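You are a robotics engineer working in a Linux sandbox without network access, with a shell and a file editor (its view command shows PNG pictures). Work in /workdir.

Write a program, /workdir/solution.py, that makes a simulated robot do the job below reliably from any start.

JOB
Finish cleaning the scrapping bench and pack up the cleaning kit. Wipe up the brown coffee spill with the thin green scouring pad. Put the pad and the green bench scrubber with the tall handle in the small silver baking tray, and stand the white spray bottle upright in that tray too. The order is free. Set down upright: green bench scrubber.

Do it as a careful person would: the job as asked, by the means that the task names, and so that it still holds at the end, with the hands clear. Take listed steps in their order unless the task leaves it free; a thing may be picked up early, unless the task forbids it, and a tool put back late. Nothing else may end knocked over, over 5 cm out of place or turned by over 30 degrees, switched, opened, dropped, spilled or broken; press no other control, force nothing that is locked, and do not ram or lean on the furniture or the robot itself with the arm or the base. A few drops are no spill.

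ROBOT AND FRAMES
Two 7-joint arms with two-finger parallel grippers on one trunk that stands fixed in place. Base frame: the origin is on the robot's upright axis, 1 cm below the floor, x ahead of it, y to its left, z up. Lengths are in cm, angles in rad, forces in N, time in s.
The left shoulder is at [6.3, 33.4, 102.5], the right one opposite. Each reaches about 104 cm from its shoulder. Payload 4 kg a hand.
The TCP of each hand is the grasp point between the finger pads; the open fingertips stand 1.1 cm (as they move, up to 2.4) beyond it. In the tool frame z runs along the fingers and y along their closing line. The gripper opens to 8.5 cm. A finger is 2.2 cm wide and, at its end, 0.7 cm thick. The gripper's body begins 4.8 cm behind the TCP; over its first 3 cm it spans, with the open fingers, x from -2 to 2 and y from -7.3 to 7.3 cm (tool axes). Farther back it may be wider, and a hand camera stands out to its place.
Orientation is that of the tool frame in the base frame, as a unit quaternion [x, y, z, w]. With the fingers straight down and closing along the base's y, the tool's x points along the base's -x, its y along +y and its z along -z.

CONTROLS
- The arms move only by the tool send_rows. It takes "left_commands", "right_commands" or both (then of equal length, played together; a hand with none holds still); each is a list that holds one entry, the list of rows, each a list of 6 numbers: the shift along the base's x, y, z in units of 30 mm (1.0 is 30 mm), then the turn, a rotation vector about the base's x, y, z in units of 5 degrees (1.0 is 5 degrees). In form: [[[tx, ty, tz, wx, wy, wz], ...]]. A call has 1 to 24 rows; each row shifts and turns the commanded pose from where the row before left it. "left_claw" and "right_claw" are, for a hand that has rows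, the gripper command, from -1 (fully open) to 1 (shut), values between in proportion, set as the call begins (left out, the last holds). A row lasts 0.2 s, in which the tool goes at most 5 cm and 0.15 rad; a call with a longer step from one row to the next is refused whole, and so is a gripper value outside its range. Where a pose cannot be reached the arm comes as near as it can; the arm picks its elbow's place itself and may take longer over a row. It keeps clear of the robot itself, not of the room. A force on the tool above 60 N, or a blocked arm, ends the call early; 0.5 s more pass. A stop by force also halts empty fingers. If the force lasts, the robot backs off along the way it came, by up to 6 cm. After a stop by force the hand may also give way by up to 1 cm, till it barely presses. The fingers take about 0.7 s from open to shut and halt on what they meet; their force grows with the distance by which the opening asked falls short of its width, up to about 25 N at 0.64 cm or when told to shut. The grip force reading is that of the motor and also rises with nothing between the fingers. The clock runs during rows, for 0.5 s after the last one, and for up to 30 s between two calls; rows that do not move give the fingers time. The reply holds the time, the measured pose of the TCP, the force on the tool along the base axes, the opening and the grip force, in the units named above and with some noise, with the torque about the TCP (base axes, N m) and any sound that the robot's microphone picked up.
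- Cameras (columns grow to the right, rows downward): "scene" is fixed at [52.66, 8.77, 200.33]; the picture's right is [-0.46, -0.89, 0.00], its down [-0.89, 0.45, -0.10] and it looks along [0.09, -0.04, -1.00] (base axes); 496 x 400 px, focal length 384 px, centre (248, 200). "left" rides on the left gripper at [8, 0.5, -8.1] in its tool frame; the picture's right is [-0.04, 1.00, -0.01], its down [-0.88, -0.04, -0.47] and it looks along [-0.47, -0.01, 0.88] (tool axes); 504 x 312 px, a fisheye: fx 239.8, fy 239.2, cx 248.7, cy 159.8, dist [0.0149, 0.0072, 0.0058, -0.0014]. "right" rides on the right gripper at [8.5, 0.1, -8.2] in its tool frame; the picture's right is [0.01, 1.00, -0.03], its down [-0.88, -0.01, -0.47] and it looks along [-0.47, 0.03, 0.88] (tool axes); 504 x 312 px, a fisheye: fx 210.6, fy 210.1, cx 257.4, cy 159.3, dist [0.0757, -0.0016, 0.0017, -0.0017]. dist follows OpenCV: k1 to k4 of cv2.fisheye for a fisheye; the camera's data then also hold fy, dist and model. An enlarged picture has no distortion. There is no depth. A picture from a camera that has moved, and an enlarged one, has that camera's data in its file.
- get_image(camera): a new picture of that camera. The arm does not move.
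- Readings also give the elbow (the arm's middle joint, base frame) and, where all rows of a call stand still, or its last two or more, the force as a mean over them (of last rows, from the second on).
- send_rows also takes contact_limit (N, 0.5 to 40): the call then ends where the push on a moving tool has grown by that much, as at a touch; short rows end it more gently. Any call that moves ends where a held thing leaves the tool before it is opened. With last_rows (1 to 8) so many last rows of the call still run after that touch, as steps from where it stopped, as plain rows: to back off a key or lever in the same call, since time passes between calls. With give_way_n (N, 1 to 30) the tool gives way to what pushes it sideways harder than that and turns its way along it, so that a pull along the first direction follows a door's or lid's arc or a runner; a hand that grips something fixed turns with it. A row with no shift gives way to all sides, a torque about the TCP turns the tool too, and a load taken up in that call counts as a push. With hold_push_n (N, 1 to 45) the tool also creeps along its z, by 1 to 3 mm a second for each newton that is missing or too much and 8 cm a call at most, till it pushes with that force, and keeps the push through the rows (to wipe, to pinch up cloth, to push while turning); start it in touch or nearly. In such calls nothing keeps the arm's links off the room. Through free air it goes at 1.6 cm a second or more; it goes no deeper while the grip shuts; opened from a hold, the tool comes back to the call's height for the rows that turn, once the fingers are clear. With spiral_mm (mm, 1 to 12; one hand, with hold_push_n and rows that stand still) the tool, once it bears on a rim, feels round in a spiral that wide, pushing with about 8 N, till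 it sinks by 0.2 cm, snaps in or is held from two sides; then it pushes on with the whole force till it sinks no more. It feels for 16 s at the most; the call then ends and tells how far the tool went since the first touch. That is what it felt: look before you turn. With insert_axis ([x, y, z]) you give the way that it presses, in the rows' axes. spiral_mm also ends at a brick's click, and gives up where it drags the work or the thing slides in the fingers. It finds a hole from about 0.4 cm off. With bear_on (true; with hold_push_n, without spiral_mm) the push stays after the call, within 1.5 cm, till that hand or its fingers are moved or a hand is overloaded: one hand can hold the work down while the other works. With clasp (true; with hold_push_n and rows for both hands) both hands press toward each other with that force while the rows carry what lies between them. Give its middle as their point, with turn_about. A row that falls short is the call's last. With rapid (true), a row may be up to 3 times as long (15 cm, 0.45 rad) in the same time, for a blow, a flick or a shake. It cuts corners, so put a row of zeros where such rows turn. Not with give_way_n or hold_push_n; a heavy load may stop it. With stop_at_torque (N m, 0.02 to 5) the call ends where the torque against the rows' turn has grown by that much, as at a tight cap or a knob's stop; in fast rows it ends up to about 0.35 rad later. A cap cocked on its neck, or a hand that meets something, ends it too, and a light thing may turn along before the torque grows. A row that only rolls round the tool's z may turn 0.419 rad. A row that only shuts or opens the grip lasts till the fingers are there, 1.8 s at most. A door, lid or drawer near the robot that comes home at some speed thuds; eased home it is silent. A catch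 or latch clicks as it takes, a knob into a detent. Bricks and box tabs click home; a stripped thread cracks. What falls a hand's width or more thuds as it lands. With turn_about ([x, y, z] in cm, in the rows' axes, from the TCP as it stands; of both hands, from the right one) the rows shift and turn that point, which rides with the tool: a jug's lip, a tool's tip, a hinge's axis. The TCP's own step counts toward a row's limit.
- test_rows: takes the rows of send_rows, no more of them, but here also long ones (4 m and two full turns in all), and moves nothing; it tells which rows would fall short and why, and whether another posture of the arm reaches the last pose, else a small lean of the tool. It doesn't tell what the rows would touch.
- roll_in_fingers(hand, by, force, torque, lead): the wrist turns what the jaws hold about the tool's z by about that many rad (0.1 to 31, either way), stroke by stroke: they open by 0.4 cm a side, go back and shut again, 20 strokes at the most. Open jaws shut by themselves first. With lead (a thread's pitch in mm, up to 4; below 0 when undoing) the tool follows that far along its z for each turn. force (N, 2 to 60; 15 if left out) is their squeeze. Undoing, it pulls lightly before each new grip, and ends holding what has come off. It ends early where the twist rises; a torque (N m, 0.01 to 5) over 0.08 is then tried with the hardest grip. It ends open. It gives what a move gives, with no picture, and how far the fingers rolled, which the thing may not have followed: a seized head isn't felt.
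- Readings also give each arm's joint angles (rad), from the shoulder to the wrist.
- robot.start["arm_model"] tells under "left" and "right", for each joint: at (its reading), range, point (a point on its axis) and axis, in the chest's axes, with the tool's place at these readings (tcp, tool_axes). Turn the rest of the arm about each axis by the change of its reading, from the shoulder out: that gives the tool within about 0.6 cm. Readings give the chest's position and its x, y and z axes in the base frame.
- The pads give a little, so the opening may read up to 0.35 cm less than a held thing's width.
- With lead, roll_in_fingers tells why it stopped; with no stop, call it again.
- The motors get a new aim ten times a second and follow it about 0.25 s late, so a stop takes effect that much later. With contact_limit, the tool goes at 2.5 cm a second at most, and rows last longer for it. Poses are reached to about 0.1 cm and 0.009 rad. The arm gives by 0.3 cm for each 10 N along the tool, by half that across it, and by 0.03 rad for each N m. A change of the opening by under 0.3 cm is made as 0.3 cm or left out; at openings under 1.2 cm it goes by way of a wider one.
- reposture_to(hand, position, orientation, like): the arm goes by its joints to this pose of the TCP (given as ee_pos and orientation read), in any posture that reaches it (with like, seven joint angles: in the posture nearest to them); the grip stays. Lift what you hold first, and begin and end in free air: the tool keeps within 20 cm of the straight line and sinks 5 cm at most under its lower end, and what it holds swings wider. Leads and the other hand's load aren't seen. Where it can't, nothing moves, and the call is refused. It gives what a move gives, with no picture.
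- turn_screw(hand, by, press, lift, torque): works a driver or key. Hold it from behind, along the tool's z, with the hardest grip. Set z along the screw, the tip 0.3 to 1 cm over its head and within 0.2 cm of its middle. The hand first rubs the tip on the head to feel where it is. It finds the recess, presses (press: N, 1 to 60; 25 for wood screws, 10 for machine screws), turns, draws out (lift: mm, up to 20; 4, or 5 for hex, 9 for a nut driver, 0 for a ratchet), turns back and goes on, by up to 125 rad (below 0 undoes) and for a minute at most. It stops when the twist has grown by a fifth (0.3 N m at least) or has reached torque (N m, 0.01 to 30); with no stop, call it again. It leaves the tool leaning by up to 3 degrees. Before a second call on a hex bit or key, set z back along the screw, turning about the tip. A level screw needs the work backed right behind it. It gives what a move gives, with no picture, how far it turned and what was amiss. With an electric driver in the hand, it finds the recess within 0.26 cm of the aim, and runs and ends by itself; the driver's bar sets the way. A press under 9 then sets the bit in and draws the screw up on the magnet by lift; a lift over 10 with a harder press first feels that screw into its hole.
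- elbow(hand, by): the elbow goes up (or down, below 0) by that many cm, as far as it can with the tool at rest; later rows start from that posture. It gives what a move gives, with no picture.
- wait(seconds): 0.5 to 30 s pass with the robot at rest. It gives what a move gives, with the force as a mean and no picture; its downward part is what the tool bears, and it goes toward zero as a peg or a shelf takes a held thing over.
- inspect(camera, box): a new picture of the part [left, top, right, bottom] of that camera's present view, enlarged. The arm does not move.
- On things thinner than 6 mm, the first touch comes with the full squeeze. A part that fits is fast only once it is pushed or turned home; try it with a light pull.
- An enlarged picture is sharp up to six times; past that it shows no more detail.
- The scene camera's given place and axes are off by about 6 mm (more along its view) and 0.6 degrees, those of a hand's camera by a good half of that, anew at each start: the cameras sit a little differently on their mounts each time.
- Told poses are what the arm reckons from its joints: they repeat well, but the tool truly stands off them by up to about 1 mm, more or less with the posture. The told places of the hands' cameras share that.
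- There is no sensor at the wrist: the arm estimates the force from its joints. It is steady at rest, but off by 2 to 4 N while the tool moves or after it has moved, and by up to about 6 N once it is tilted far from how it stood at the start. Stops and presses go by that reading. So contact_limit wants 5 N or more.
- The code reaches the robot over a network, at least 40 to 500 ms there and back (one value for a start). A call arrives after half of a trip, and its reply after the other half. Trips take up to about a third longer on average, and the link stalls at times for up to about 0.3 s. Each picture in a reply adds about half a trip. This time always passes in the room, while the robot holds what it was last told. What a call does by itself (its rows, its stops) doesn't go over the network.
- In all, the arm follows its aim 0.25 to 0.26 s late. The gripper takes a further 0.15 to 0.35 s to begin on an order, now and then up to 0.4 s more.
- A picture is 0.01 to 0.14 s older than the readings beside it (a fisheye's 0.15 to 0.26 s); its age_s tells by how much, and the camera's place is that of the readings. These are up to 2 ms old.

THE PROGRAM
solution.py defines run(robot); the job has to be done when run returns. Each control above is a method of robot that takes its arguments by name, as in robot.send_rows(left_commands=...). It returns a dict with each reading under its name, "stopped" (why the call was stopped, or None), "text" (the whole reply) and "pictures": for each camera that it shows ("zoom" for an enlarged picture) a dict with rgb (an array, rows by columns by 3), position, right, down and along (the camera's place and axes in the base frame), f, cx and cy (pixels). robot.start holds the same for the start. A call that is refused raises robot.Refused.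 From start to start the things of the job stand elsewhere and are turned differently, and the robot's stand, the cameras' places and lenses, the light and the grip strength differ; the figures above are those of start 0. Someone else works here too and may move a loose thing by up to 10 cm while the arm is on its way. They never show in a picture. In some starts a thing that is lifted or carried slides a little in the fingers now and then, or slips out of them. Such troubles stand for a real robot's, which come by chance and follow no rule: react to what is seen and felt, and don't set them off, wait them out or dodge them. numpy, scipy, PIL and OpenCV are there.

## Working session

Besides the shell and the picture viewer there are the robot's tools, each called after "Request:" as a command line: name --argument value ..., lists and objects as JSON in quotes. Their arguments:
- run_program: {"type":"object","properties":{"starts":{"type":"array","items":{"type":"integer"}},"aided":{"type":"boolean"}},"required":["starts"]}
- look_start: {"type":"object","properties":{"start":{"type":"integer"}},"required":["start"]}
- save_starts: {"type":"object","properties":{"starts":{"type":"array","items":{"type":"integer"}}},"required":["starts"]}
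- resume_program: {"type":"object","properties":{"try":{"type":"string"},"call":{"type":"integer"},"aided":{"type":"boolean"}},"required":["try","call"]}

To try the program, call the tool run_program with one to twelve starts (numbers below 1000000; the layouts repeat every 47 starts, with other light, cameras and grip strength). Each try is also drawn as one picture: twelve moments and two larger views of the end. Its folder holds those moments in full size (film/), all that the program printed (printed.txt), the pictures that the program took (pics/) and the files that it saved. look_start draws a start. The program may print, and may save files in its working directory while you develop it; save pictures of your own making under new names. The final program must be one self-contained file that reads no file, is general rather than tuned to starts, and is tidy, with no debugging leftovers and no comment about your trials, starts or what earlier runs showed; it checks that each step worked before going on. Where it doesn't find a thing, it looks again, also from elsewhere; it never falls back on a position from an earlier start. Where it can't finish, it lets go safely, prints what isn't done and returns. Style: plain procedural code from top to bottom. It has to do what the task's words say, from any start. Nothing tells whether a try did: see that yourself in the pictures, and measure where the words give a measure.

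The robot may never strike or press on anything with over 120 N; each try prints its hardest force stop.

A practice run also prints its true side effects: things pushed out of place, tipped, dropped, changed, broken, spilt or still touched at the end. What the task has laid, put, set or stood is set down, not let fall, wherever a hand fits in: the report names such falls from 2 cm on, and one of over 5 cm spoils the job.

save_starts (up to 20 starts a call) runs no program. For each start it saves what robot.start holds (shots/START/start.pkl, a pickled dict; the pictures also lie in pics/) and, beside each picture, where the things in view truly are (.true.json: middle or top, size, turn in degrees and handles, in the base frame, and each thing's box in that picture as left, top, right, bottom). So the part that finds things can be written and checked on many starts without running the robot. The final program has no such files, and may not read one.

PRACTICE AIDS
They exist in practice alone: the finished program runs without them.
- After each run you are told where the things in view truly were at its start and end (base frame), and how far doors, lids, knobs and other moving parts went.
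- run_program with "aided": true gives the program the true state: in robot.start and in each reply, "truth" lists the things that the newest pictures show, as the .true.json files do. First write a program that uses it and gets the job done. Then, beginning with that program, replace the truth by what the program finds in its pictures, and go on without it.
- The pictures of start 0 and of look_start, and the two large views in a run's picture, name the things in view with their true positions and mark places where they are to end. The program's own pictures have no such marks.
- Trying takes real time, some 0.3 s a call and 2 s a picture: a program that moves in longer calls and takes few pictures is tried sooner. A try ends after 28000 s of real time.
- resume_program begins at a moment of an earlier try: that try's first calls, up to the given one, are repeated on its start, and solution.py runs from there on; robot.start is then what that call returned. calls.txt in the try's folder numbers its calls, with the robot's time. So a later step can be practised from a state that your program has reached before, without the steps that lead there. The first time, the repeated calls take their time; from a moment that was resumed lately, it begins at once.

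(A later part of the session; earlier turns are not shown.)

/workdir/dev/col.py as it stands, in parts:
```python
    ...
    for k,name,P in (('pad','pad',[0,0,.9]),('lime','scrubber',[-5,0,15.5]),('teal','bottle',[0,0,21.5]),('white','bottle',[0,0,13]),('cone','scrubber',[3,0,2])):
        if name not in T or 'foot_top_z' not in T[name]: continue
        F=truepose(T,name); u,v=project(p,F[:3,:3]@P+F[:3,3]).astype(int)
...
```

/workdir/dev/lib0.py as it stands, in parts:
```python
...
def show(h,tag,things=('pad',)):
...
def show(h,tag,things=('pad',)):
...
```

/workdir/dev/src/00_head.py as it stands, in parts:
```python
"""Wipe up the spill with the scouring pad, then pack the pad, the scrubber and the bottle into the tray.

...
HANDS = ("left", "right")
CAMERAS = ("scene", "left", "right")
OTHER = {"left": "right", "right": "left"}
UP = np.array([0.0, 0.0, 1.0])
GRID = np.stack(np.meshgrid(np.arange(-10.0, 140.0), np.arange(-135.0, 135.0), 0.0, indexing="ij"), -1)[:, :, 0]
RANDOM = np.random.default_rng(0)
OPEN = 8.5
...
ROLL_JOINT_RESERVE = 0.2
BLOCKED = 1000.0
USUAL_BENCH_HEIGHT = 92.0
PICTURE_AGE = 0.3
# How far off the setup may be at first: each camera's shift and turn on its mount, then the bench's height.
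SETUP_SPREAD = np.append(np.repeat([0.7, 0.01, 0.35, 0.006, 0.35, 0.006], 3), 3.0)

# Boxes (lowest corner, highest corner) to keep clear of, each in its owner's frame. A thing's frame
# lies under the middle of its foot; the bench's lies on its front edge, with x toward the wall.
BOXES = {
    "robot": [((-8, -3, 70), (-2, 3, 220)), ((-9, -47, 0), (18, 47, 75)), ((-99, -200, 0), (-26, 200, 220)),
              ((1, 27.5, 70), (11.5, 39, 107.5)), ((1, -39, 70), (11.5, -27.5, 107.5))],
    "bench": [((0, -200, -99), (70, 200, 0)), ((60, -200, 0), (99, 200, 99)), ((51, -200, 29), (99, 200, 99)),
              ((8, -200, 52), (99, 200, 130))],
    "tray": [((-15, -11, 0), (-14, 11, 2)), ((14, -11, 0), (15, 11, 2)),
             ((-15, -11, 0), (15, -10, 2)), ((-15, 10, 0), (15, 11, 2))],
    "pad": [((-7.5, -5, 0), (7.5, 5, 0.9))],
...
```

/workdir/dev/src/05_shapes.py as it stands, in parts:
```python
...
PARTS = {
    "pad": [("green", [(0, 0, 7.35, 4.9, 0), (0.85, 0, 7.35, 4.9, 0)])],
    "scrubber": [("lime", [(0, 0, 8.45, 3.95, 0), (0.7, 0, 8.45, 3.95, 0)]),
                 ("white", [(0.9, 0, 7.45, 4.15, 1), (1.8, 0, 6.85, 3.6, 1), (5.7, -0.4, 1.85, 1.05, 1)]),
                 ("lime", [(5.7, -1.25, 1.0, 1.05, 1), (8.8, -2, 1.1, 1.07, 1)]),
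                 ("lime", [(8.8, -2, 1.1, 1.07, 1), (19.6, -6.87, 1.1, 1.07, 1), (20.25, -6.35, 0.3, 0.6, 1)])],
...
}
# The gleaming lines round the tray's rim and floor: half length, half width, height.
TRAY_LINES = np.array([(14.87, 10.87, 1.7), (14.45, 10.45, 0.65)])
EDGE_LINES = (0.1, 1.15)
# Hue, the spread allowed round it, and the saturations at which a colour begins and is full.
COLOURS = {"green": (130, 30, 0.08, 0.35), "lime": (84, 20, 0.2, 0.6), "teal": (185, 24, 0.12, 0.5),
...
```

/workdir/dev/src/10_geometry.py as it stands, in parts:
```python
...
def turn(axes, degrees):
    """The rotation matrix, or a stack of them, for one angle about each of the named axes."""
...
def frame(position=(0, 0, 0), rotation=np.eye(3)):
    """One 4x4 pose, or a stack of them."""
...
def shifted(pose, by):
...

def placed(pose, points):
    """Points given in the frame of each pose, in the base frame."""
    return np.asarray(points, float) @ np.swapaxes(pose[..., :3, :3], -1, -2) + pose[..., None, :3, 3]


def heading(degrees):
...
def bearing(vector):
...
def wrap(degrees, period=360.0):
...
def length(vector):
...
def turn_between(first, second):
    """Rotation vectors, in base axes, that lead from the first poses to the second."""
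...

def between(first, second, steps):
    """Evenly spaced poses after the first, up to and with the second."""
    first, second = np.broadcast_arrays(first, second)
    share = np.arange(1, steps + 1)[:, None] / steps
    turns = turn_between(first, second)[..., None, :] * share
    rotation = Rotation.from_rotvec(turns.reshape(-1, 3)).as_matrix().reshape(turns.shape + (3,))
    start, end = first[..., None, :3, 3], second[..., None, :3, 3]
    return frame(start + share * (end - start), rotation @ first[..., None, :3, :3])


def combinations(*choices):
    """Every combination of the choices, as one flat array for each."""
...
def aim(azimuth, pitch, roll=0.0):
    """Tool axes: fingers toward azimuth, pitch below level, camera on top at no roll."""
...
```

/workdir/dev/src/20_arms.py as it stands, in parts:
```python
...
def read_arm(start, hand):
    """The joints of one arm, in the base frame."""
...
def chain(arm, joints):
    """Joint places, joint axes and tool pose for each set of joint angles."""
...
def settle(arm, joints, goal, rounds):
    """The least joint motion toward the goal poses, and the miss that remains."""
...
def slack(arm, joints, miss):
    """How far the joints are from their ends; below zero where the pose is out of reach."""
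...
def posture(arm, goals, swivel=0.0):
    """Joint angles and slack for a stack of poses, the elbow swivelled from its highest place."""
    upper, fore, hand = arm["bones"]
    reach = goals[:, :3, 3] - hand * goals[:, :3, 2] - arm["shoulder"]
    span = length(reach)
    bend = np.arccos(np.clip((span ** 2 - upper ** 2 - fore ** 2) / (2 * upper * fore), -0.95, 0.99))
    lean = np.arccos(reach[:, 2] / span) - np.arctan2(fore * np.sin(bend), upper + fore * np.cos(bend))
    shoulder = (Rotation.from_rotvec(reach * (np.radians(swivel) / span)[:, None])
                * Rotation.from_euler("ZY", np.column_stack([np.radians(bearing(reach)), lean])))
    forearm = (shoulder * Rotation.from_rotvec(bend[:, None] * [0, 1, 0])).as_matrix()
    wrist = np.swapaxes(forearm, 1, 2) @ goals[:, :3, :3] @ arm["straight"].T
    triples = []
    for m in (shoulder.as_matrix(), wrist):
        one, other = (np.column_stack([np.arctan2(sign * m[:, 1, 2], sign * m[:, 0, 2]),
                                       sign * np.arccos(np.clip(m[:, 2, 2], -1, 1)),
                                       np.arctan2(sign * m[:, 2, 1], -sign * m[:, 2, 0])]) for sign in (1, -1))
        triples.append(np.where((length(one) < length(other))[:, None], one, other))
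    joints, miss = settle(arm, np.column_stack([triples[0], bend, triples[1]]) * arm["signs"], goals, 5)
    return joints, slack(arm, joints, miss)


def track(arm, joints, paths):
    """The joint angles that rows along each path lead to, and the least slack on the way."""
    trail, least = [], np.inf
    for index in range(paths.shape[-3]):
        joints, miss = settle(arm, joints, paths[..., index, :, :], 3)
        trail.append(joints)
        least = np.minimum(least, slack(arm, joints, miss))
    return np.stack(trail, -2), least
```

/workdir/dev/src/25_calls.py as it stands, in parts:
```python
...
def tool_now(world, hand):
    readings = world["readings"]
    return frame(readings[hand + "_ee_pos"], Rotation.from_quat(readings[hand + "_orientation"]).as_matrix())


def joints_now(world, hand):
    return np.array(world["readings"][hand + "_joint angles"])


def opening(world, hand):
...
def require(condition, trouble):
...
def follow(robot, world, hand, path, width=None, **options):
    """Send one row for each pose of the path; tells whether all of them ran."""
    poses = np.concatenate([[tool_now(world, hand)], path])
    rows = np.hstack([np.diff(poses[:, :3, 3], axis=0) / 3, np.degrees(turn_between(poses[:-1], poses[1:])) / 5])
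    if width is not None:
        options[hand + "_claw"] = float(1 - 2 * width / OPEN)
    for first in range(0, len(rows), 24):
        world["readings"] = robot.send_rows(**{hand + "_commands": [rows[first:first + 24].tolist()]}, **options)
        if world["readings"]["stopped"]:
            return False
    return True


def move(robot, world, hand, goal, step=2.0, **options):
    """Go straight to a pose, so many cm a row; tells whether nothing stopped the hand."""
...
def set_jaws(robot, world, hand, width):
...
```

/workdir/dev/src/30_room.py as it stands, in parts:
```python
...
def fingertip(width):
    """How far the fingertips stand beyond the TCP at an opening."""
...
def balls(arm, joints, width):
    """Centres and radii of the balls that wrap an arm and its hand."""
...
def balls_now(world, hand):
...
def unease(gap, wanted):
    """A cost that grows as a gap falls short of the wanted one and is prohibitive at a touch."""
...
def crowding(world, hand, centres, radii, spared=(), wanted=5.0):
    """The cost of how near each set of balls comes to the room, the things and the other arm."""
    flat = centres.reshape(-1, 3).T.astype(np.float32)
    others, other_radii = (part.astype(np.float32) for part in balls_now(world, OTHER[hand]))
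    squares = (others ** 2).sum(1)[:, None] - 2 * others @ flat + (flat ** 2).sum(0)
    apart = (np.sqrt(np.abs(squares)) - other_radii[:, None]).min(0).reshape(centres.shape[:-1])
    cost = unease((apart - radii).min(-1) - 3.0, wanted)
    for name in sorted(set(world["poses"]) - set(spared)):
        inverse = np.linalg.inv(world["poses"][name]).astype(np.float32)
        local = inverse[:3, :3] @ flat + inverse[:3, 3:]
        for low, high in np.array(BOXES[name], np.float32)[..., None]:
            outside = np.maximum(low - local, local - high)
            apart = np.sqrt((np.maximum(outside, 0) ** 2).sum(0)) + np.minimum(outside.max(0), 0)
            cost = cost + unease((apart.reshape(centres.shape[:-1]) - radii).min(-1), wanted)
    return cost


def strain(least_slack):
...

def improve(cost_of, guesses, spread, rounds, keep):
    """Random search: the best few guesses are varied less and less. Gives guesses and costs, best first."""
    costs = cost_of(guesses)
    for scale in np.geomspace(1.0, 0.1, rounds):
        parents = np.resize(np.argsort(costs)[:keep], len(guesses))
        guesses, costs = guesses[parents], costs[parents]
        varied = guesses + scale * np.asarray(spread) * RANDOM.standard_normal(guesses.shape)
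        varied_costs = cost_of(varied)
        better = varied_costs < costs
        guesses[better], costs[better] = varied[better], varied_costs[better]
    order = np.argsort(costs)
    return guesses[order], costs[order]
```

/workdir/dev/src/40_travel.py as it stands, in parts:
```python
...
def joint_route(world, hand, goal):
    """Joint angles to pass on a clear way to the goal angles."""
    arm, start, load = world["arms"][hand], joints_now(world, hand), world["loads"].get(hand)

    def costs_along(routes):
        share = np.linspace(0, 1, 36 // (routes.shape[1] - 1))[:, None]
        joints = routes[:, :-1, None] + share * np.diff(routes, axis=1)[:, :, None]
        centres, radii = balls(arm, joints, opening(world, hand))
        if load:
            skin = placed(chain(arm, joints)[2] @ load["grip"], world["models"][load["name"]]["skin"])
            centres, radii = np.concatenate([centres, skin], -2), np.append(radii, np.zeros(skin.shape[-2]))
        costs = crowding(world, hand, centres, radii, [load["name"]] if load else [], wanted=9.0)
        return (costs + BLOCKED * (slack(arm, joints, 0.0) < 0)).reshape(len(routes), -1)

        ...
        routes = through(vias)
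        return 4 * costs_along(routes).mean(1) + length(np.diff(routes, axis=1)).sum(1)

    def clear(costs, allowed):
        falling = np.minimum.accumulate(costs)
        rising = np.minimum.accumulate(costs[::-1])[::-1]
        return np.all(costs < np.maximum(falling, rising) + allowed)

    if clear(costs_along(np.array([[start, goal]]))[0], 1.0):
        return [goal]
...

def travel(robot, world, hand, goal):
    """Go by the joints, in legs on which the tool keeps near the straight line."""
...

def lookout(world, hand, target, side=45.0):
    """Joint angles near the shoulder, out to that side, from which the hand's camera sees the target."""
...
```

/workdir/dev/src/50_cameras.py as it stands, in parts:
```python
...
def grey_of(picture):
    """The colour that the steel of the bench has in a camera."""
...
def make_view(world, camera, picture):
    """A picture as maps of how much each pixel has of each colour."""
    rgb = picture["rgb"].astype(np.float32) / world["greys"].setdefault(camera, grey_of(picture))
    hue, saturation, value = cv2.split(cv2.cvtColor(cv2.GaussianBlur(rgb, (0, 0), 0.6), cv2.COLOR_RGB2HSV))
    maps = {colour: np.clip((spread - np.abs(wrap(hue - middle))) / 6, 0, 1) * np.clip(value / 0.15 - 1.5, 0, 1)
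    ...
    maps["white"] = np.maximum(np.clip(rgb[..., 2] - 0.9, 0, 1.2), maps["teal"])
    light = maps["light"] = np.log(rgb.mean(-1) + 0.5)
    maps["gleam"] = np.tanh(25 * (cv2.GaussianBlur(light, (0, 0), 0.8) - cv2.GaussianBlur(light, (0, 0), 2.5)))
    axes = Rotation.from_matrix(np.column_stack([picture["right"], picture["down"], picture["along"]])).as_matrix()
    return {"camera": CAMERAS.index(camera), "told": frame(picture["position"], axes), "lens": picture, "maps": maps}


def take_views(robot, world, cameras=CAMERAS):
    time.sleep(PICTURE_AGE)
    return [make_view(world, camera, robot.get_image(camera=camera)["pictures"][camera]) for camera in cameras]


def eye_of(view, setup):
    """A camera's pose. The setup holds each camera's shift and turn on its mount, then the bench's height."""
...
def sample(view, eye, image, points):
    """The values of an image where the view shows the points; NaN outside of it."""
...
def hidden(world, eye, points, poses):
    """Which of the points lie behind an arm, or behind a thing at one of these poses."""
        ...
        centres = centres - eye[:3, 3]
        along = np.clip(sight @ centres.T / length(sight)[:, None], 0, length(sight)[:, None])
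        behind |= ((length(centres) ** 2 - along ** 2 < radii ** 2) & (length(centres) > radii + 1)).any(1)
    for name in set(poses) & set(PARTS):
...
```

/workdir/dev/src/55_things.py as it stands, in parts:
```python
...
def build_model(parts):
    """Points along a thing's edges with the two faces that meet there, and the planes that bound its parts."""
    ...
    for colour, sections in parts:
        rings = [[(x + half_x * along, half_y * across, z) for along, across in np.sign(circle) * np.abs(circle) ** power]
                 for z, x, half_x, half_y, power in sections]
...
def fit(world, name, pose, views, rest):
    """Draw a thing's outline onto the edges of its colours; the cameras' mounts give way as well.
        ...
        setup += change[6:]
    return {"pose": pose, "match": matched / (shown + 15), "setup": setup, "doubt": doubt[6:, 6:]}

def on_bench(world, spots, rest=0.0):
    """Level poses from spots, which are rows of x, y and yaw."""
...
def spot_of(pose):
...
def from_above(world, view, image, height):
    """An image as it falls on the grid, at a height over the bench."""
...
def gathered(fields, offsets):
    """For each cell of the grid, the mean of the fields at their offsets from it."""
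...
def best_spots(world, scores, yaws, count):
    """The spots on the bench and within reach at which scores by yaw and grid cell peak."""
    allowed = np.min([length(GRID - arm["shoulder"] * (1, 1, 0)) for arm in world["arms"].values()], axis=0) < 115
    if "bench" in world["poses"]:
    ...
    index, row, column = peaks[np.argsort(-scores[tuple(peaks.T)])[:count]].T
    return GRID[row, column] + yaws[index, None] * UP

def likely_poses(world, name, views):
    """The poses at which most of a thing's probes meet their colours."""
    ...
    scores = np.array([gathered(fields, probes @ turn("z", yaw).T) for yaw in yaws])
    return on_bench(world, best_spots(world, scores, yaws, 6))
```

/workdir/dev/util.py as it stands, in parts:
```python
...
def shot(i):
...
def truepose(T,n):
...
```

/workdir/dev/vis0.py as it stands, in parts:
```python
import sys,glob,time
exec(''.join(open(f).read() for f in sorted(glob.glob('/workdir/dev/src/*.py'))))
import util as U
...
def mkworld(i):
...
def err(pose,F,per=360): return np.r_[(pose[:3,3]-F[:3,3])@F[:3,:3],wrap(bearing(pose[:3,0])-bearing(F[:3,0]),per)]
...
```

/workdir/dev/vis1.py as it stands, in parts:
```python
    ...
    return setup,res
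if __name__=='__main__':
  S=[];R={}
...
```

View /workdir/dev/m0.png

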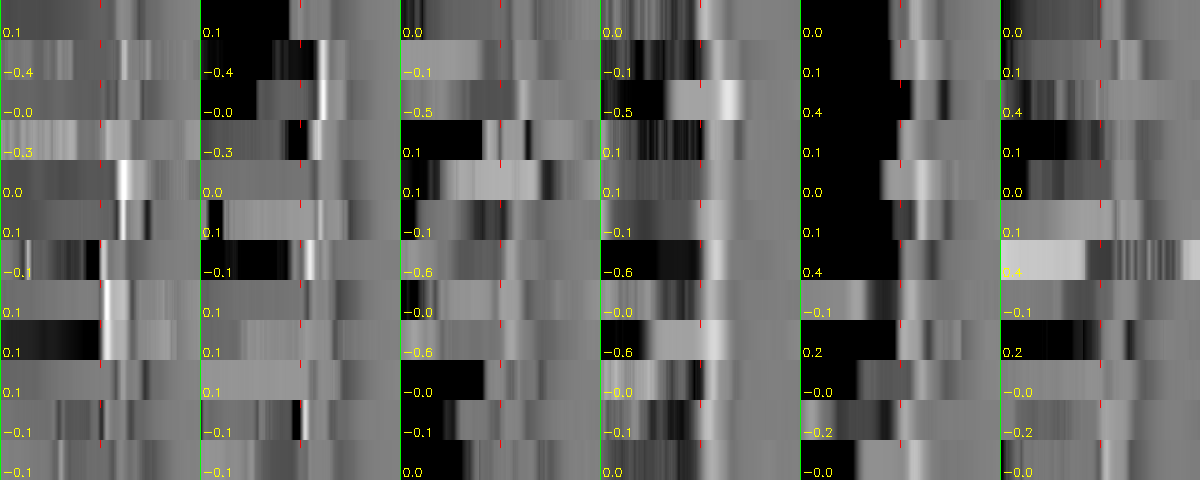

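```bash
cd /workdir/dev && cat > src/57_lines.py <<'EOF'

# ---------------------------------------------------------------- finding the bench, the tray and the spill

def grain(world, views, height):
    """How clearly an edge runs through each grid cell: a complex number with twice the bearing of its normal."""
    total = 0
    for view in views:
        light = from_above(world, view, cv2.GaussianBlur(view["maps"]["light"], (0, 0), 1.0), height)
        slope = np.nan_to_num(cv2.Scharr(light, -1, 0, 1) + 1j * cv2.Scharr(light, -1, 1, 0)) / 32
        total = total + slope ** 2 / (np.abs(slope) ** 2 + 0.015 ** 2)
    return ndimage.gaussian_filter(total, 0.7)


def onto_contrast(world, views, spot, pairs, limits):
    """The pose near a spot at which, of pairs of points in its frame, the first are most clearly the brighter."""
    def dullness(spots):
        points = placed(on_bench(world, spots)[:, None], pairs)
        light = np.array([sample(view, eye_of(view, world["setup"]), view["maps"]["light"], points) for view in views])
        contrast = np.nan_to_num(np.tanh(10 * (light[:, :, 0] - light[:, :, 1]))).clip(0).mean((0, 2))
        return (np.abs(spots - spot) > limits).any(1) - contrast

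    spots = spot + RANDOM.uniform(-1, 1, (100, 3)) * limits
    return on_bench(world, improve(dullness, spots, np.multiply(limits, 0.4), rounds=8, keep=10)[0][0])


def find_edge(world, views):
    """The bench's frame: on the clearest straight edge between the robot and the things."""
    things = np.array([world["poses"][name][:3, 3] * (1, 1, 0) for name in PARTS if name in world["poses"]])
    yaw, back = combinations(np.arange(-90.0, 91.0), np.arange(10.0, 56.0, 0.5))
    spots = things.mean(0) - back[:, None] * heading(yaw) + yaw[:, None] * UP
    depths = ((things[:, None] - spots) * heading(yaw)).sum(-1)
    spots = spots[(depths.min(0) > 0) & (depths.max(0) < 62) & ((spots * heading(yaw)).sum(-1) > 20)]
    along = np.arange(-60.0, 61.0, 2.0)
    cells = placed(on_bench(world, spots), np.column_stack(combinations(0.0, along, 0.0))) - GRID[0, 0]
    edges = ndimage.map_coordinates(grain(world, views, 0.0), np.moveaxis(cells[..., :2], -1, 0), order=1)
    best = np.argmax((edges.mean(1) * np.exp(-2j * np.radians(spots[:, 2]))).real)
    pairs = [np.column_stack(combinations(across, along, 0.2)) for across in EDGE_CONTRASTS.T]
    return onto_contrast(world, views, spots[best], pairs, (1.5, 1.5, 1.5))


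def find_tray(world, views):
    """The pose of the rectangle of the tray's size whose four sides show best, or None."""
    side = np.linspace(-0.9, 0.9, 16)
    sides = np.array([np.column_stack(combinations(*ends, 1.0))
                      for ends in ((-1, side), (1, side), (side, -1), (side, 1))])
    edges, yaws, scores = grain(world, views, 1.3), np.arange(0, 180, 4), []
    for yaw in yaws:
        across = (edges * np.exp(-2j * np.radians(yaw))).real.astype(np.float32)
        shown = [gathered([sign * across] * len(side), points * TRAY_CONTRASTS[0, 0] @ turn("z", yaw).T)
                 for sign, points in zip((1, 1, -1, -1), sides)]
        scores.append(np.prod(np.clip(shown, 0.02, None), axis=0) ** 0.25)
    spots, clarity = best_spots(world, np.array(scores), yaws, 2)
    world["dbg"] = clarity
    pairs = (sides.reshape(-1, 1, 1, 3) * TRAY_CONTRASTS).reshape(-1, 2, 3).swapaxes(0, 1)
    return onto_contrast(world, views, spots[0], pairs, (1.4, 1.4, 3.5))


def find_spill(world, views):
    """The grid cells of the bench that are brown in the views that show them, and the cells that any view shows."""
    cells = GRID + world["setup"][18] * UP
    brown = np.array([from_above(world, view, view["maps"]["brown"], 0.0) for view in views])
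    depth = placed(np.linalg.inv(world["poses"]["bench"]), cells)[..., 0]
    brown[:, (depth < 2) | (depth > 55)] = np.nan
    for view, field in zip(views, brown):
        asked = np.nonzero(~np.isnan(field))
        field[asked] = np.where(hidden(world, eye_of(view, world["setup"]), cells[asked], world["poses"]), np.nan, field[asked])
    return brown

EOF
python - <<'EOF'
p='/workdir/dev/src/05_shapes.py'; s=open(p).read()
a=s.index("# The gleaming"); b=s.index("# Hue, the")
s=s[:a]+'''# Pairs of a bright and a dark line: round the tray's rim and floor (half length, half width, height),
# and along the bench's edge (depth behind it).
TRAY_CONTRASTS = np.array([[(14.9, 10.9, 1.7), (15.3, 11.3, 1.7)], [(14.9, 10.9, 1.7), (15.25, 11.25, 1.7)],
                           [(14, 10, 0.5), (14.4, 10.4, 0.5)], [(14.4, 10.4, 0.5), (14, 10, 0.5)]])
EDGE_CONTRASTS = np.array([(0.25, -0.25), (0.25, 0.75), (0.9, 1.45)])
'''+s[b:]
open(p,'w').write(s)
p='/workdir/dev/src/55_things.py'; s=open(p).read()
s=s.replace("    return GRID[row, column] + yaws[index, None] * UP","    return GRID[row, column] + yaws[index, None] * UP, scores[index, row, column]")
s=s.replace("best_spots(world, scores, yaws, 6))","best_spots(world, scores, yaws, 6)[0])")
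s=s.replace("at which scores by yaw and grid cell peak.","at which scores by yaw and grid cell peak, and those peaks.")
open(p,'w').write(s)
p='/workdir/dev/src/50_cameras.py'; s=open(p).read()
s=s.replace('''    rgb = picture["rgb"].astype(np.float32) / world["greys"].setdefault(camera, grey_of(picture))
    hue, saturation, value = cv2.split(cv2.cvtColor(cv2.GaussianBlur(rgb, (0, 0), 0.6), cv2.COLOR_RGB2HSV))''','''    grey = world["greys"].setdefault(camera, grey_of(picture))
    rgb = cv2.GaussianBlur(picture["rgb"].astype(np.float32) / grey, (0, 0), 0.6)
    hue, saturation, value = cv2.split(cv2.cvtColor(rgb, cv2.COLOR_RGB2HSV))''')
a=s.index("    light = maps"); b=s.index("    axes = Rot")
s=s[:a]+'    maps["light"] = np.log(rgb.mean(-1) + 0.5)\n'+s[b:]
open(p,'w').write(s)
EOF
cat > vis3.py <<'EOF'
from vis1 import *
import pickle
C=pickle.load(open('calib.pkl','rb')); rows=[]
for i in U.SURV:
    w,views,T=mkworld(i); w['poses'],w['setup'],w['doubt']=C[i]; t=time.time(); line=f'{i:2d}'
    B=w['poses']['bench']=find_edge(w,views); line+=' edge %.1f %5.1f'%(B[:3,3]@B[:3,0],bearing(B[:3,0]))
    for vs in (views,views[:1],views[1:]):
        p=find_tray(w,vs)
        line+=' | %s %s'%(err(p,U.truepose(T,'tray'),180).round(1)[[0,1,3]],np.array(w['dbg'][:2]))
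    t=time.time(); br=find_spill(w,views); m=np.nan_to_num(np.nanmean(br,0)); lab,n=ndimage.label(m>.4); sz=ndimage.sum(m,lab,range(1,n+1)); c=GRID[lab==np.argmax(sz)+1].mean(0)
    print(line,'%.1f'%(time.time()-t),np.sort(sz)[::-1][:3].round(),placed(np.linalg.inv(B),[c])[0,0].round(1)); row=[]
    for v in views:
        eye=eye_of(v,w['setup']); t,a=np.meshgrid(np.arange(-5,5,.05),np.linspace(-35,35,60)); P=np.stack([t,a,0*t],-1)
        im=np.nan_to_num(np.nanmedian(sample(v,eye,v['lens']['rgb'].mean(-1),placed(B,P.reshape(-1,3))).reshape(t.shape),0))
        im=np.tile(np.clip(128+200*np.log((im+1)/(im[-20]+1)),0,255).astype(np.uint8),(60,1)); im=cv2.cvtColor(im,cv2.COLOR_GRAY2BGR); im[:8,100]=(0,0,255); im[:,0]=(0,255,0); row.append(im)
    for b in br:
        r,cc=(c-GRID[0,0])[:2].astype(int); b=b[r-15:r+15,cc-40:cc+60]; im=np.dstack([np.nan_to_num(b)*255]*3); im[np.isnan(b)]=(120,0,0); row.append(cv2.resize(im.astype(np.uint8),None,fx=2,fy=2,interpolation=0))
    rows.append(np.hstack(row))
cv2.imwrite('m0.png',np.vstack(rows))
EOF
python -W ignore vis3.py 2>&1 | tail -14
```

```text
 0 edge 43.0  -1.3 | [0.7 0.3 0.3] [1.53 0.78] | [0.7 0.3 0.3] [0.65 0.39] | [ 0.3  0.2 -0.5] [0.93 0.49] 0.1 [40.] 16.5
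 1 edge 43.6  -2.5 | [0.2 0.1 0.2] [1.38 0.7 ] | [0.1 0.  0.1] [0.57 0.37] | [0.1 0.1 0.3] [0.78 0.5 ] 0.1 [34.] 16.3
 3 edge 46.1 -42.4 | [ 0.  -0.2  0.1] [1.73 0.79] | [-0.1  0.7  0.3] [0.56 0.41] | [ 0.1 -0.3  0. ] [1.23 0.64] 0.1 [36.] 16.3
 8 edge 41.5  -3.3 | [ 0.1 -1.   0.2] [1.56 0.64] | [ 0.  -1.2 -0.5] [0.48 0.29] | [0.1 0.  0.5] [1.08 0.51] 0.1 [34.] 16.6
 9 edge 43.2  -0.5 | [-0.4  0.7 -0.6] [1.59 0.91] | [-1.7  0.6 -0.5] [0.7  0.34] | [-0.5  0.8  0.3] [0.98 0.6 ] 0.1 [27.] 16.3
10 edge 46.2  -4.4 | [-0.3 -0.2  0.2] [1.75 0.98] | [-0.2 -0.7 -0.2] [0.62 0.42] | [-0.4 -0.1  0.2] [1.16 0.71] 0.1 [33.] 16.5
12 edge 45.5 -38.4 | [-0.1  0.6 -0.5] [1.67 0.66] | [-0.1  0.6 -0.4] [0.72 0.47] | [-0.1  0.7 -1. ] [1.   0.53] 0.1 [25.] 16.5
14 edge 46.3   1.4 | [-0.   0.3 -0.4] [1.78 0.84] | [-0.   1.4 -0.4] [0.68 0.25] | [ 0.2 -0.2  2.4] [1.17 1.15] 0.1 [37.] 16.3
16 edge 46.5 -42.1 | [ 0.2 -0.1 -0.3] [1.84 0.81] | [ 0.2 -0.  -0.2] [0.7  0.42] | [ 0.2 -0.3  0.6] [1.18 0.69] 0.1 [30.] 16.5
19 edge 44.5   0.0 | [-0.1 -0.1  0.4] [1.88 0.63] | [-0.1 -0.1  0.3] [0.68 0.33] | [ 0.  -0.   0.6] [1.17 0.58] 0.1 [38.] 16.6
21 edge 50.4   4.7 | [ 0.4  0.2 -0.4] [1.45 0.75] | [-1.4  0.1 -0.2] [0.57 0.31] | [ 0.   0.  -0.9] [1.03 0.57] 0.1 [38.] 16.2
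28 edge 44.6   5.5 | [ 0.1  0.1 -0.2] [1.65 0.71] | [0.3 0.1 0.1] [0.7  0.34] | [-0.8  0.1  0.6] [1.01 0.55] 0.1 [35.] 16.1
```

View /workdir/dev/m0.png

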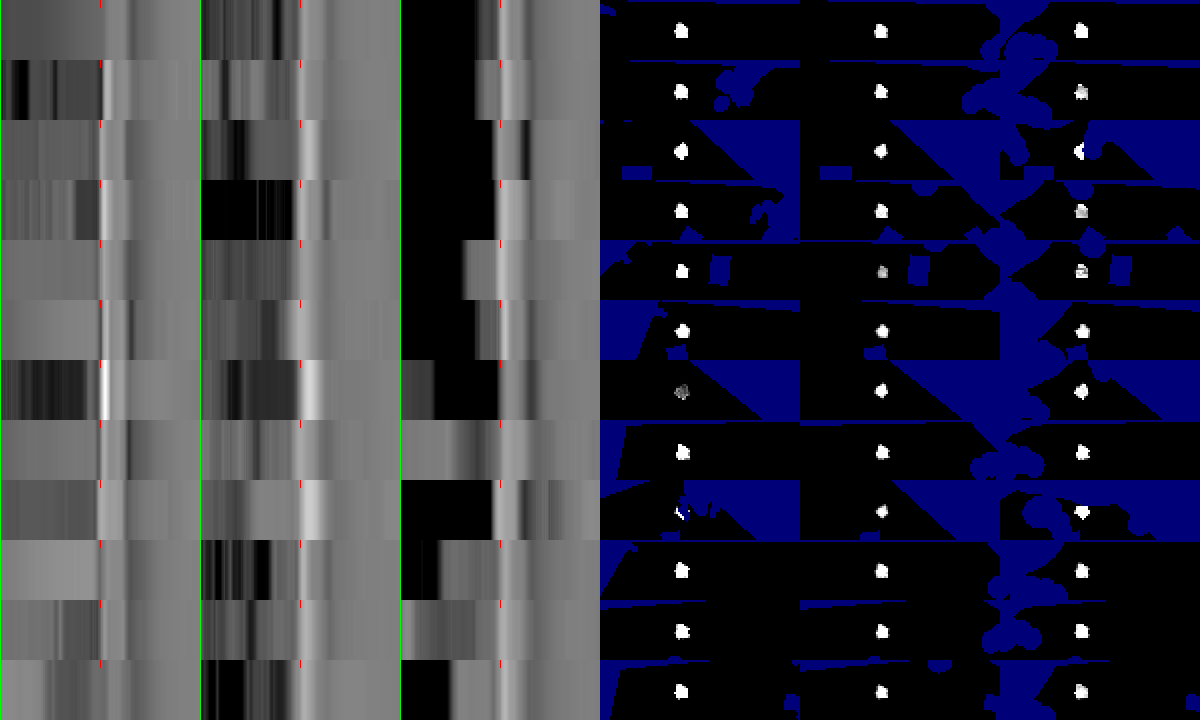

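```bash
cd /workdir/dev && python - <<'EOF'
def sub(p,a,b):
    p='/workdir/dev/src/'+p; s=open(p).read(); assert a in s,(p,a); open(p,'w').write(s.replace(a,b))
def cut(p,a,b,new):
    p='/workdir/dev/src/'+p; s=open(p).read(); i=s.index(a); j=s.index(b,i) if b else len(s); open(p,'w').write(s[:i]+new+s[j:])
open('/workdir/dev/ed.py','w').write('''def sub(p,a,b):
    p='/workdir/dev/src/'+p; s=open(p).read(); assert a in s,(p,a); open(p,'w').write(s.replace(a,b))
def cut(p,a,b,new):
    p='/workdir/dev/src/'+p; s=open(p).read(); i=s.index(a); j=s.index(b,i+1) if b else len(s); open(p,'w').write(s[:i]+new+s[j:])
''')
cut('20_arms.py','def track(',None,'''def track(arm, joints, paths):
    """The joint angles that rows along each path lead to, and their slack."""
    trail, slacks = [], []
    for index in range(paths.shape[1]):
        joints, miss = settle(arm, joints, paths[:, index], 3)
        trail.append(joints)
        slacks.append(slack(arm, joints, miss))
    return np.stack(trail, 1), np.stack(slacks, 1)

''')
sub('10_geometry.py','def placed(','''def backed(tool, distance):
    return shifted(tool, -distance * tool[..., :3, 2])


def placed(''')
sub('10_geometry.py','def between(','''def apart(first, second):
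    """How unlike two poses are: their distance, and 1 cm for each 0.1 rad of turn."""
    return length(first[..., :3, 3] - second[..., :3, 3]) + 10 * length(turn_between(first, second))


def lean(pose):
    return np.degrees(np.arccos(np.clip(pose[2, 2], -1, 1)))


def between(''')
sub('30_room.py','for part in balls_now(world, OTHER[hand]))','for part in balls(world["arms"][other], world["lookouts"][other], OPEN))')
sub('30_room.py','    others, other_radii = (part','    other = OTHER[hand]\n    others, other_radii = (part')
sub('30_room.py','and the other arm."""','and the other arm at its lookout."""')
sub('30_room.py','apart','distance')
sub('30_room.py','def improve(','''def stance(world, hand, tools, width, spared=()):
    """The best joint angles for each tool pose, and their cost."""
    arm = world["arms"][hand]
    joints, costs = np.zeros((len(tools), 7)), np.full(len(tools), 2 * BLOCKED)
    todo = length(backed(tools, arm["bones"][2])[:, :3, 3] - arm["shoulder"]) < arm["bones"][:2].sum()
    for swivel in (0, 35, -35):
        todo &= costs > 3
        if todo.any():
            tried, room = posture(arm, tools[todo], swivel)
            cost = strain(room) + crowding(world, hand, *balls(arm, tried, width), spared) + abs(swivel) / 35
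            joints[todo] = np.where((cost < costs[todo])[:, None], tried, joints[todo])
            costs[todo] = np.minimum(cost, costs[todo])
    return joints, costs


def along(world, hand, joints, paths, width, spared=()):
    """The joint angles and the cost at each pose of each path, setting out from the given joint angles."""
    arm = world["arms"][hand]
    trail, room = track(arm, joints, paths)
    return trail, strain(room) + crowding(world, hand, *balls(arm, trail, width), spared)


def cheapest(costs, count):
    """The indices of so many of the lowest costs, without the blocked ones."""
    order = np.argsort(costs)[:count]
    return order[costs[order] < BLOCKED]


def no_worse_between(costs, allowed):
    """Whether a way is nowhere much tighter than it has to be at its two ends."""
    ends = np.maximum(np.minimum.accumulate(costs), np.minimum.accumulate(costs[::-1])[::-1])
    return bool(np.all(costs < ends + allowed))


def improve(''')
cut('40_travel.py','    def clear(','    if clear(','')
sub('40_travel.py','if clear(','if no_worse_between(')
sub('40_travel.py','world["loads"].get(hand)','world["load"] if world["load"].get("hand") == hand else None')
sub('40_travel.py','chain(arm, joints)[2] @ load["grip"]','chain(arm, joints)[2] @ np.linalg.inv(load["grip"])')
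cut('40_travel.py','def lookout(',None,'''def lookout(world, hand, target, side):
    """Joint angles near the shoulder, swung out so far to the side, from which the hand's camera sees the target."""
    arm = world["arms"][hand]
    swing, out, height = combinations(np.arange(-60, 131, 10), (22, 29, 36), (22, 28, 34))
    around = bearing(target - arm["shoulder"]) + np.sign(arm["shoulder"][1]) * swing
    wrist = arm["shoulder"] + out[:, None] * heading(around) + height[:, None] * UP
    sight = target - wrist
    rotation = aim(bearing(sight), np.degrees(np.arcsin(-sight[:, 2] / length(sight))) - 10)
    joints, room = posture(arm, frame(wrist + arm["bones"][2] * rotation[:, :, 2], rotation))
    centres, radii = balls(arm, joints, OPEN)
    rays = target + np.column_stack(combinations((-25, -12, 0, 12), np.arange(-36, 37, 12), -8)) - world["scene camera"]
    off_ray = length(np.cross((centres - world["scene camera"])[:, :, None], rays / length(rays)[:, None]))
    shading = (off_ray < radii[:, None]).any(1).mean(1)
    cost = crowding(world, hand, centres, radii, wanted=10.0) + strain(room) + 12 * shading
    return joints[np.argmin(cost + ((swing - side) / 40) ** 2 - (height + out) / 20)]


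def lift_fingers(robot, world):
    """Take the fingertips off the pad, if they are on it."""
    hand, world["pressing"] = world["pressing"], None
    if hand:
        move(robot, world, hand, shifted(tool_now(world, hand), HOVER * UP), step=1.0)


def park(robot, world, hand):
    lift_fingers(robot, world)
    travel(robot, world, hand, world["lookouts"][hand])


def reach_out(robot, world, hand, joints):
    """Bring one arm to work; the other waits at its lookout."""
    park(robot, world, OTHER[hand])
    world["working"] = hand
    travel(robot, world, hand, joints)


def stand_back(robot, world, side=None):
    """Bring both arms to their lookouts: to new ones, if told how far out to the side."""
    for hand in (world["working"], OTHER[world["working"]]):
        if side is not None:
            world["lookouts"][hand] = lookout(world, hand, world["middle"], side)
        park(robot, world, hand)

''')
cut('57_lines.py','def onto_contrast(','def find_edge(','''def onto_contrast(world, views, spot, pairs, yaw_limit):
    """The pose near a spot at which, of pairs of points in its frame, the first are most clearly the brighter.

    The first half of the pairs fixes the shift along its x, the second half that along its y.
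    """
    shifts, yaws = np.arange(-1.4, 1.41, 0.1), spot[2] + np.linspace(-yaw_limit, yaw_limit, 15)
    turned = on_bench(world, np.column_stack(combinations(spot[0], spot[1], yaws)))
    points = placed((turned[:, None] @ frame(shifts[:, None] * (1, 1, 0)))[:, :, None], pairs)
    light = np.array([sample(view, eye_of(view, world["setup"]), view["maps"]["light"], points) for view in views])
    contrast = np.nan_to_num(np.tanh(10 * (light[..., 0, :] - light[..., 1, :]))).clip(0).sum(0)
    halves = contrast.reshape(len(yaws), len(shifts), 2, -1).sum(-1)
    best = halves.max(1).sum(1).argmax()
    return turned[best] @ frame([*shifts[halves[best].argmax(0)], 0])


''')
sub('57_lines.py','''    pairs = [np.column_stack(combinations(across, along, 0.2)) for across in EDGE_CONTRASTS.T]
    return onto_contrast(world, views, spots[best], pairs, (1.5, 1.5, 1.5))''','''    pairs = [np.column_stack(combinations(np.tile(across, 2), sideways, 0.2)) for across in EDGE_CONTRASTS.T]
    return onto_contrast(world, views, spots[best], pairs, 1.5)''')
sub('57_lines.py','    along = np.arange','    sideways = np.arange')
sub('57_lines.py','combinations(0.0, along, 0.0)','combinations(0.0, sideways, 0.0)')
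cut('57_lines.py','    world["dbg"]',None,'''    if clarity[0] < max(0.8, 1.15 * clarity[1]):
        return None
    pairs = (sides.reshape(-1, 1, 1, 3) * TRAY_CONTRASTS).reshape(-1, 2, 3).swapaxes(0, 1)
    return onto_contrast(world, views, spots[0], pairs, 3.5)


def brownness(world, views, cells):
    """How brown each cell of the bench is in the views that show it, and whether any does."""
    points = cells + world["setup"][18] * UP
    total, count = np.zeros((2, len(cells)))
    for view in views:
        eye = eye_of(view, world["setup"])
        brown = sample(view, eye, view["maps"]["brown"], points)
        shown = ~np.isnan(brown) & ~hidden(world, eye, points, world["poses"])
        total, count = total + np.where(shown, brown, 0), count + shown
    return total / np.maximum(count, 1), count > 0


def find_spill(world, views):
    """The grid cells of the largest brown patch on the bench, or None."""
    top = np.abs(placed(np.linalg.inv(world["poses"]["bench"]), GRID)[..., 0] - 29) < 27
    brown = np.zeros(top.shape)
    brown[top] = brownness(world, views, GRID[top])[0]
    patches, count = ndimage.label(brown > 0.35)
    amounts = ndimage.sum(brown > 0.6, patches, np.arange(count + 1))
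    return GRID[patches == amounts.argmax()] if amounts.max() > 5 else None

''')
sub('50_cameras.py','''        along = np.clip(sight @ centres.T / length(sight)[:, None], 0, length(sight)[:, None])
        behind |= ((length(centres) ** 2 - along ** 2''','''        nearest = np.clip(sight @ centres.T / length(sight)[:, None], 0, length(sight)[:, None])
        behind |= ((length(centres) ** 2 - nearest ** 2''')
sub('55_things.py','''[(x + half_x * along, half_y * across, z) for along, across in np.sign(circle) * np.abs(circle) ** power]''','''[(x + half_x * u, half_y * v, z) for u, v in np.sign(circle) * np.abs(circle) ** power]''')
sub('55_things.py','''    return {"pose": pose, "match": matched / (shown + 15), "setup": setup, "doubt": doubt[6:, 6:]}''','''    return {"pose": pose, "match": matched / (shown + 15), "evidence": matched - 0.3 * shown,
            "setup": setup, "doubt": doubt[6:, 6:]}''')
sub('20_arms.py','''    lean = np.arccos(reach''','''    tilt = np.arccos(reach''')
sub('20_arms.py','np.radians(bearing(reach)), lean]','np.radians(bearing(reach)), tilt]')
sub('00_head.py','BLOCKED = 1000.0\n','''BLOCKED = 1000.0
HOVER = 4.0
STAND_OFF = 13.0
STROKE = 22.0
PAD_THICKNESS = 0.9
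PAD_BEHIND_EDGE = 2.2
TRAY_FLOOR = 0.35
# Half length and half width of each foot, and of the room inside the tray.
FEET = {"pad": (7.5, 5.0), "scrubber": (8.5, 4.1), "bottle": (5.4, 2.9), "tray": (15.0, 11.0)}
TRAY_ROOM = np.array([14.3, 10.3])
# Holds on the bottle's neck that keep the fingers under its trigger: the least and the most angle between
# the hand's side and the trigger's, the height, the tool's pitch, and a cost.
NECK_HOLDS = [(140, 180, 19.1, 0, 0), (140, 180, 19.1, 10, 0.5), (80, 135, 18.3, 0, 3), (95, 135, 18.3, 10, 3),
              (70, 100, 18.2, -8, 4), (30, 65, 18.0, -16, 7), (0, 25, 17.5, -8, 4)]
''')
EOF
cat > src/58_look.py <<'EOF'

# ---------------------------------------------------------------- looking

def locate(world, name, views):
    """Find a thing in the views and note its pose; tells whether it was found."""
    if name == "tray":
        pose = find_tray(world, views)
        if pose is not None:
            world["poses"]["tray"] = pose
        return pose is not None
    guesses = list(likely_poses(world, name, views))
    if name in world["poses"]:
        guesses.append(on_bench(world, spot_of(world["poses"][name])))
    found = max((fit(world, name, pose, views, TRAY_FLOOR * over_tray(world, pose)) for pose in guesses),
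                key=lambda fitted: fitted["evidence"])
    leaning = fit(world, name, found["pose"], views, None)
    if lean(leaning["pose"]) > 3.5 and leaning["match"] > found["match"] + 0.05:
        found = leaning
    if found["match"] > 0.45:
        world["setup"], world["doubt"] = found["setup"], found["doubt"] + np.diag(SETUP_DRIFT ** 2)
    if found["match"] > 0.33:
        world["poses"][name] = found["pose"]
    return found["match"] > 0.33


def locate_load(world, views):
    """See how the held thing sits in the fingers."""
    load = world["load"]
    tool = tool_now(world, load["hand"])
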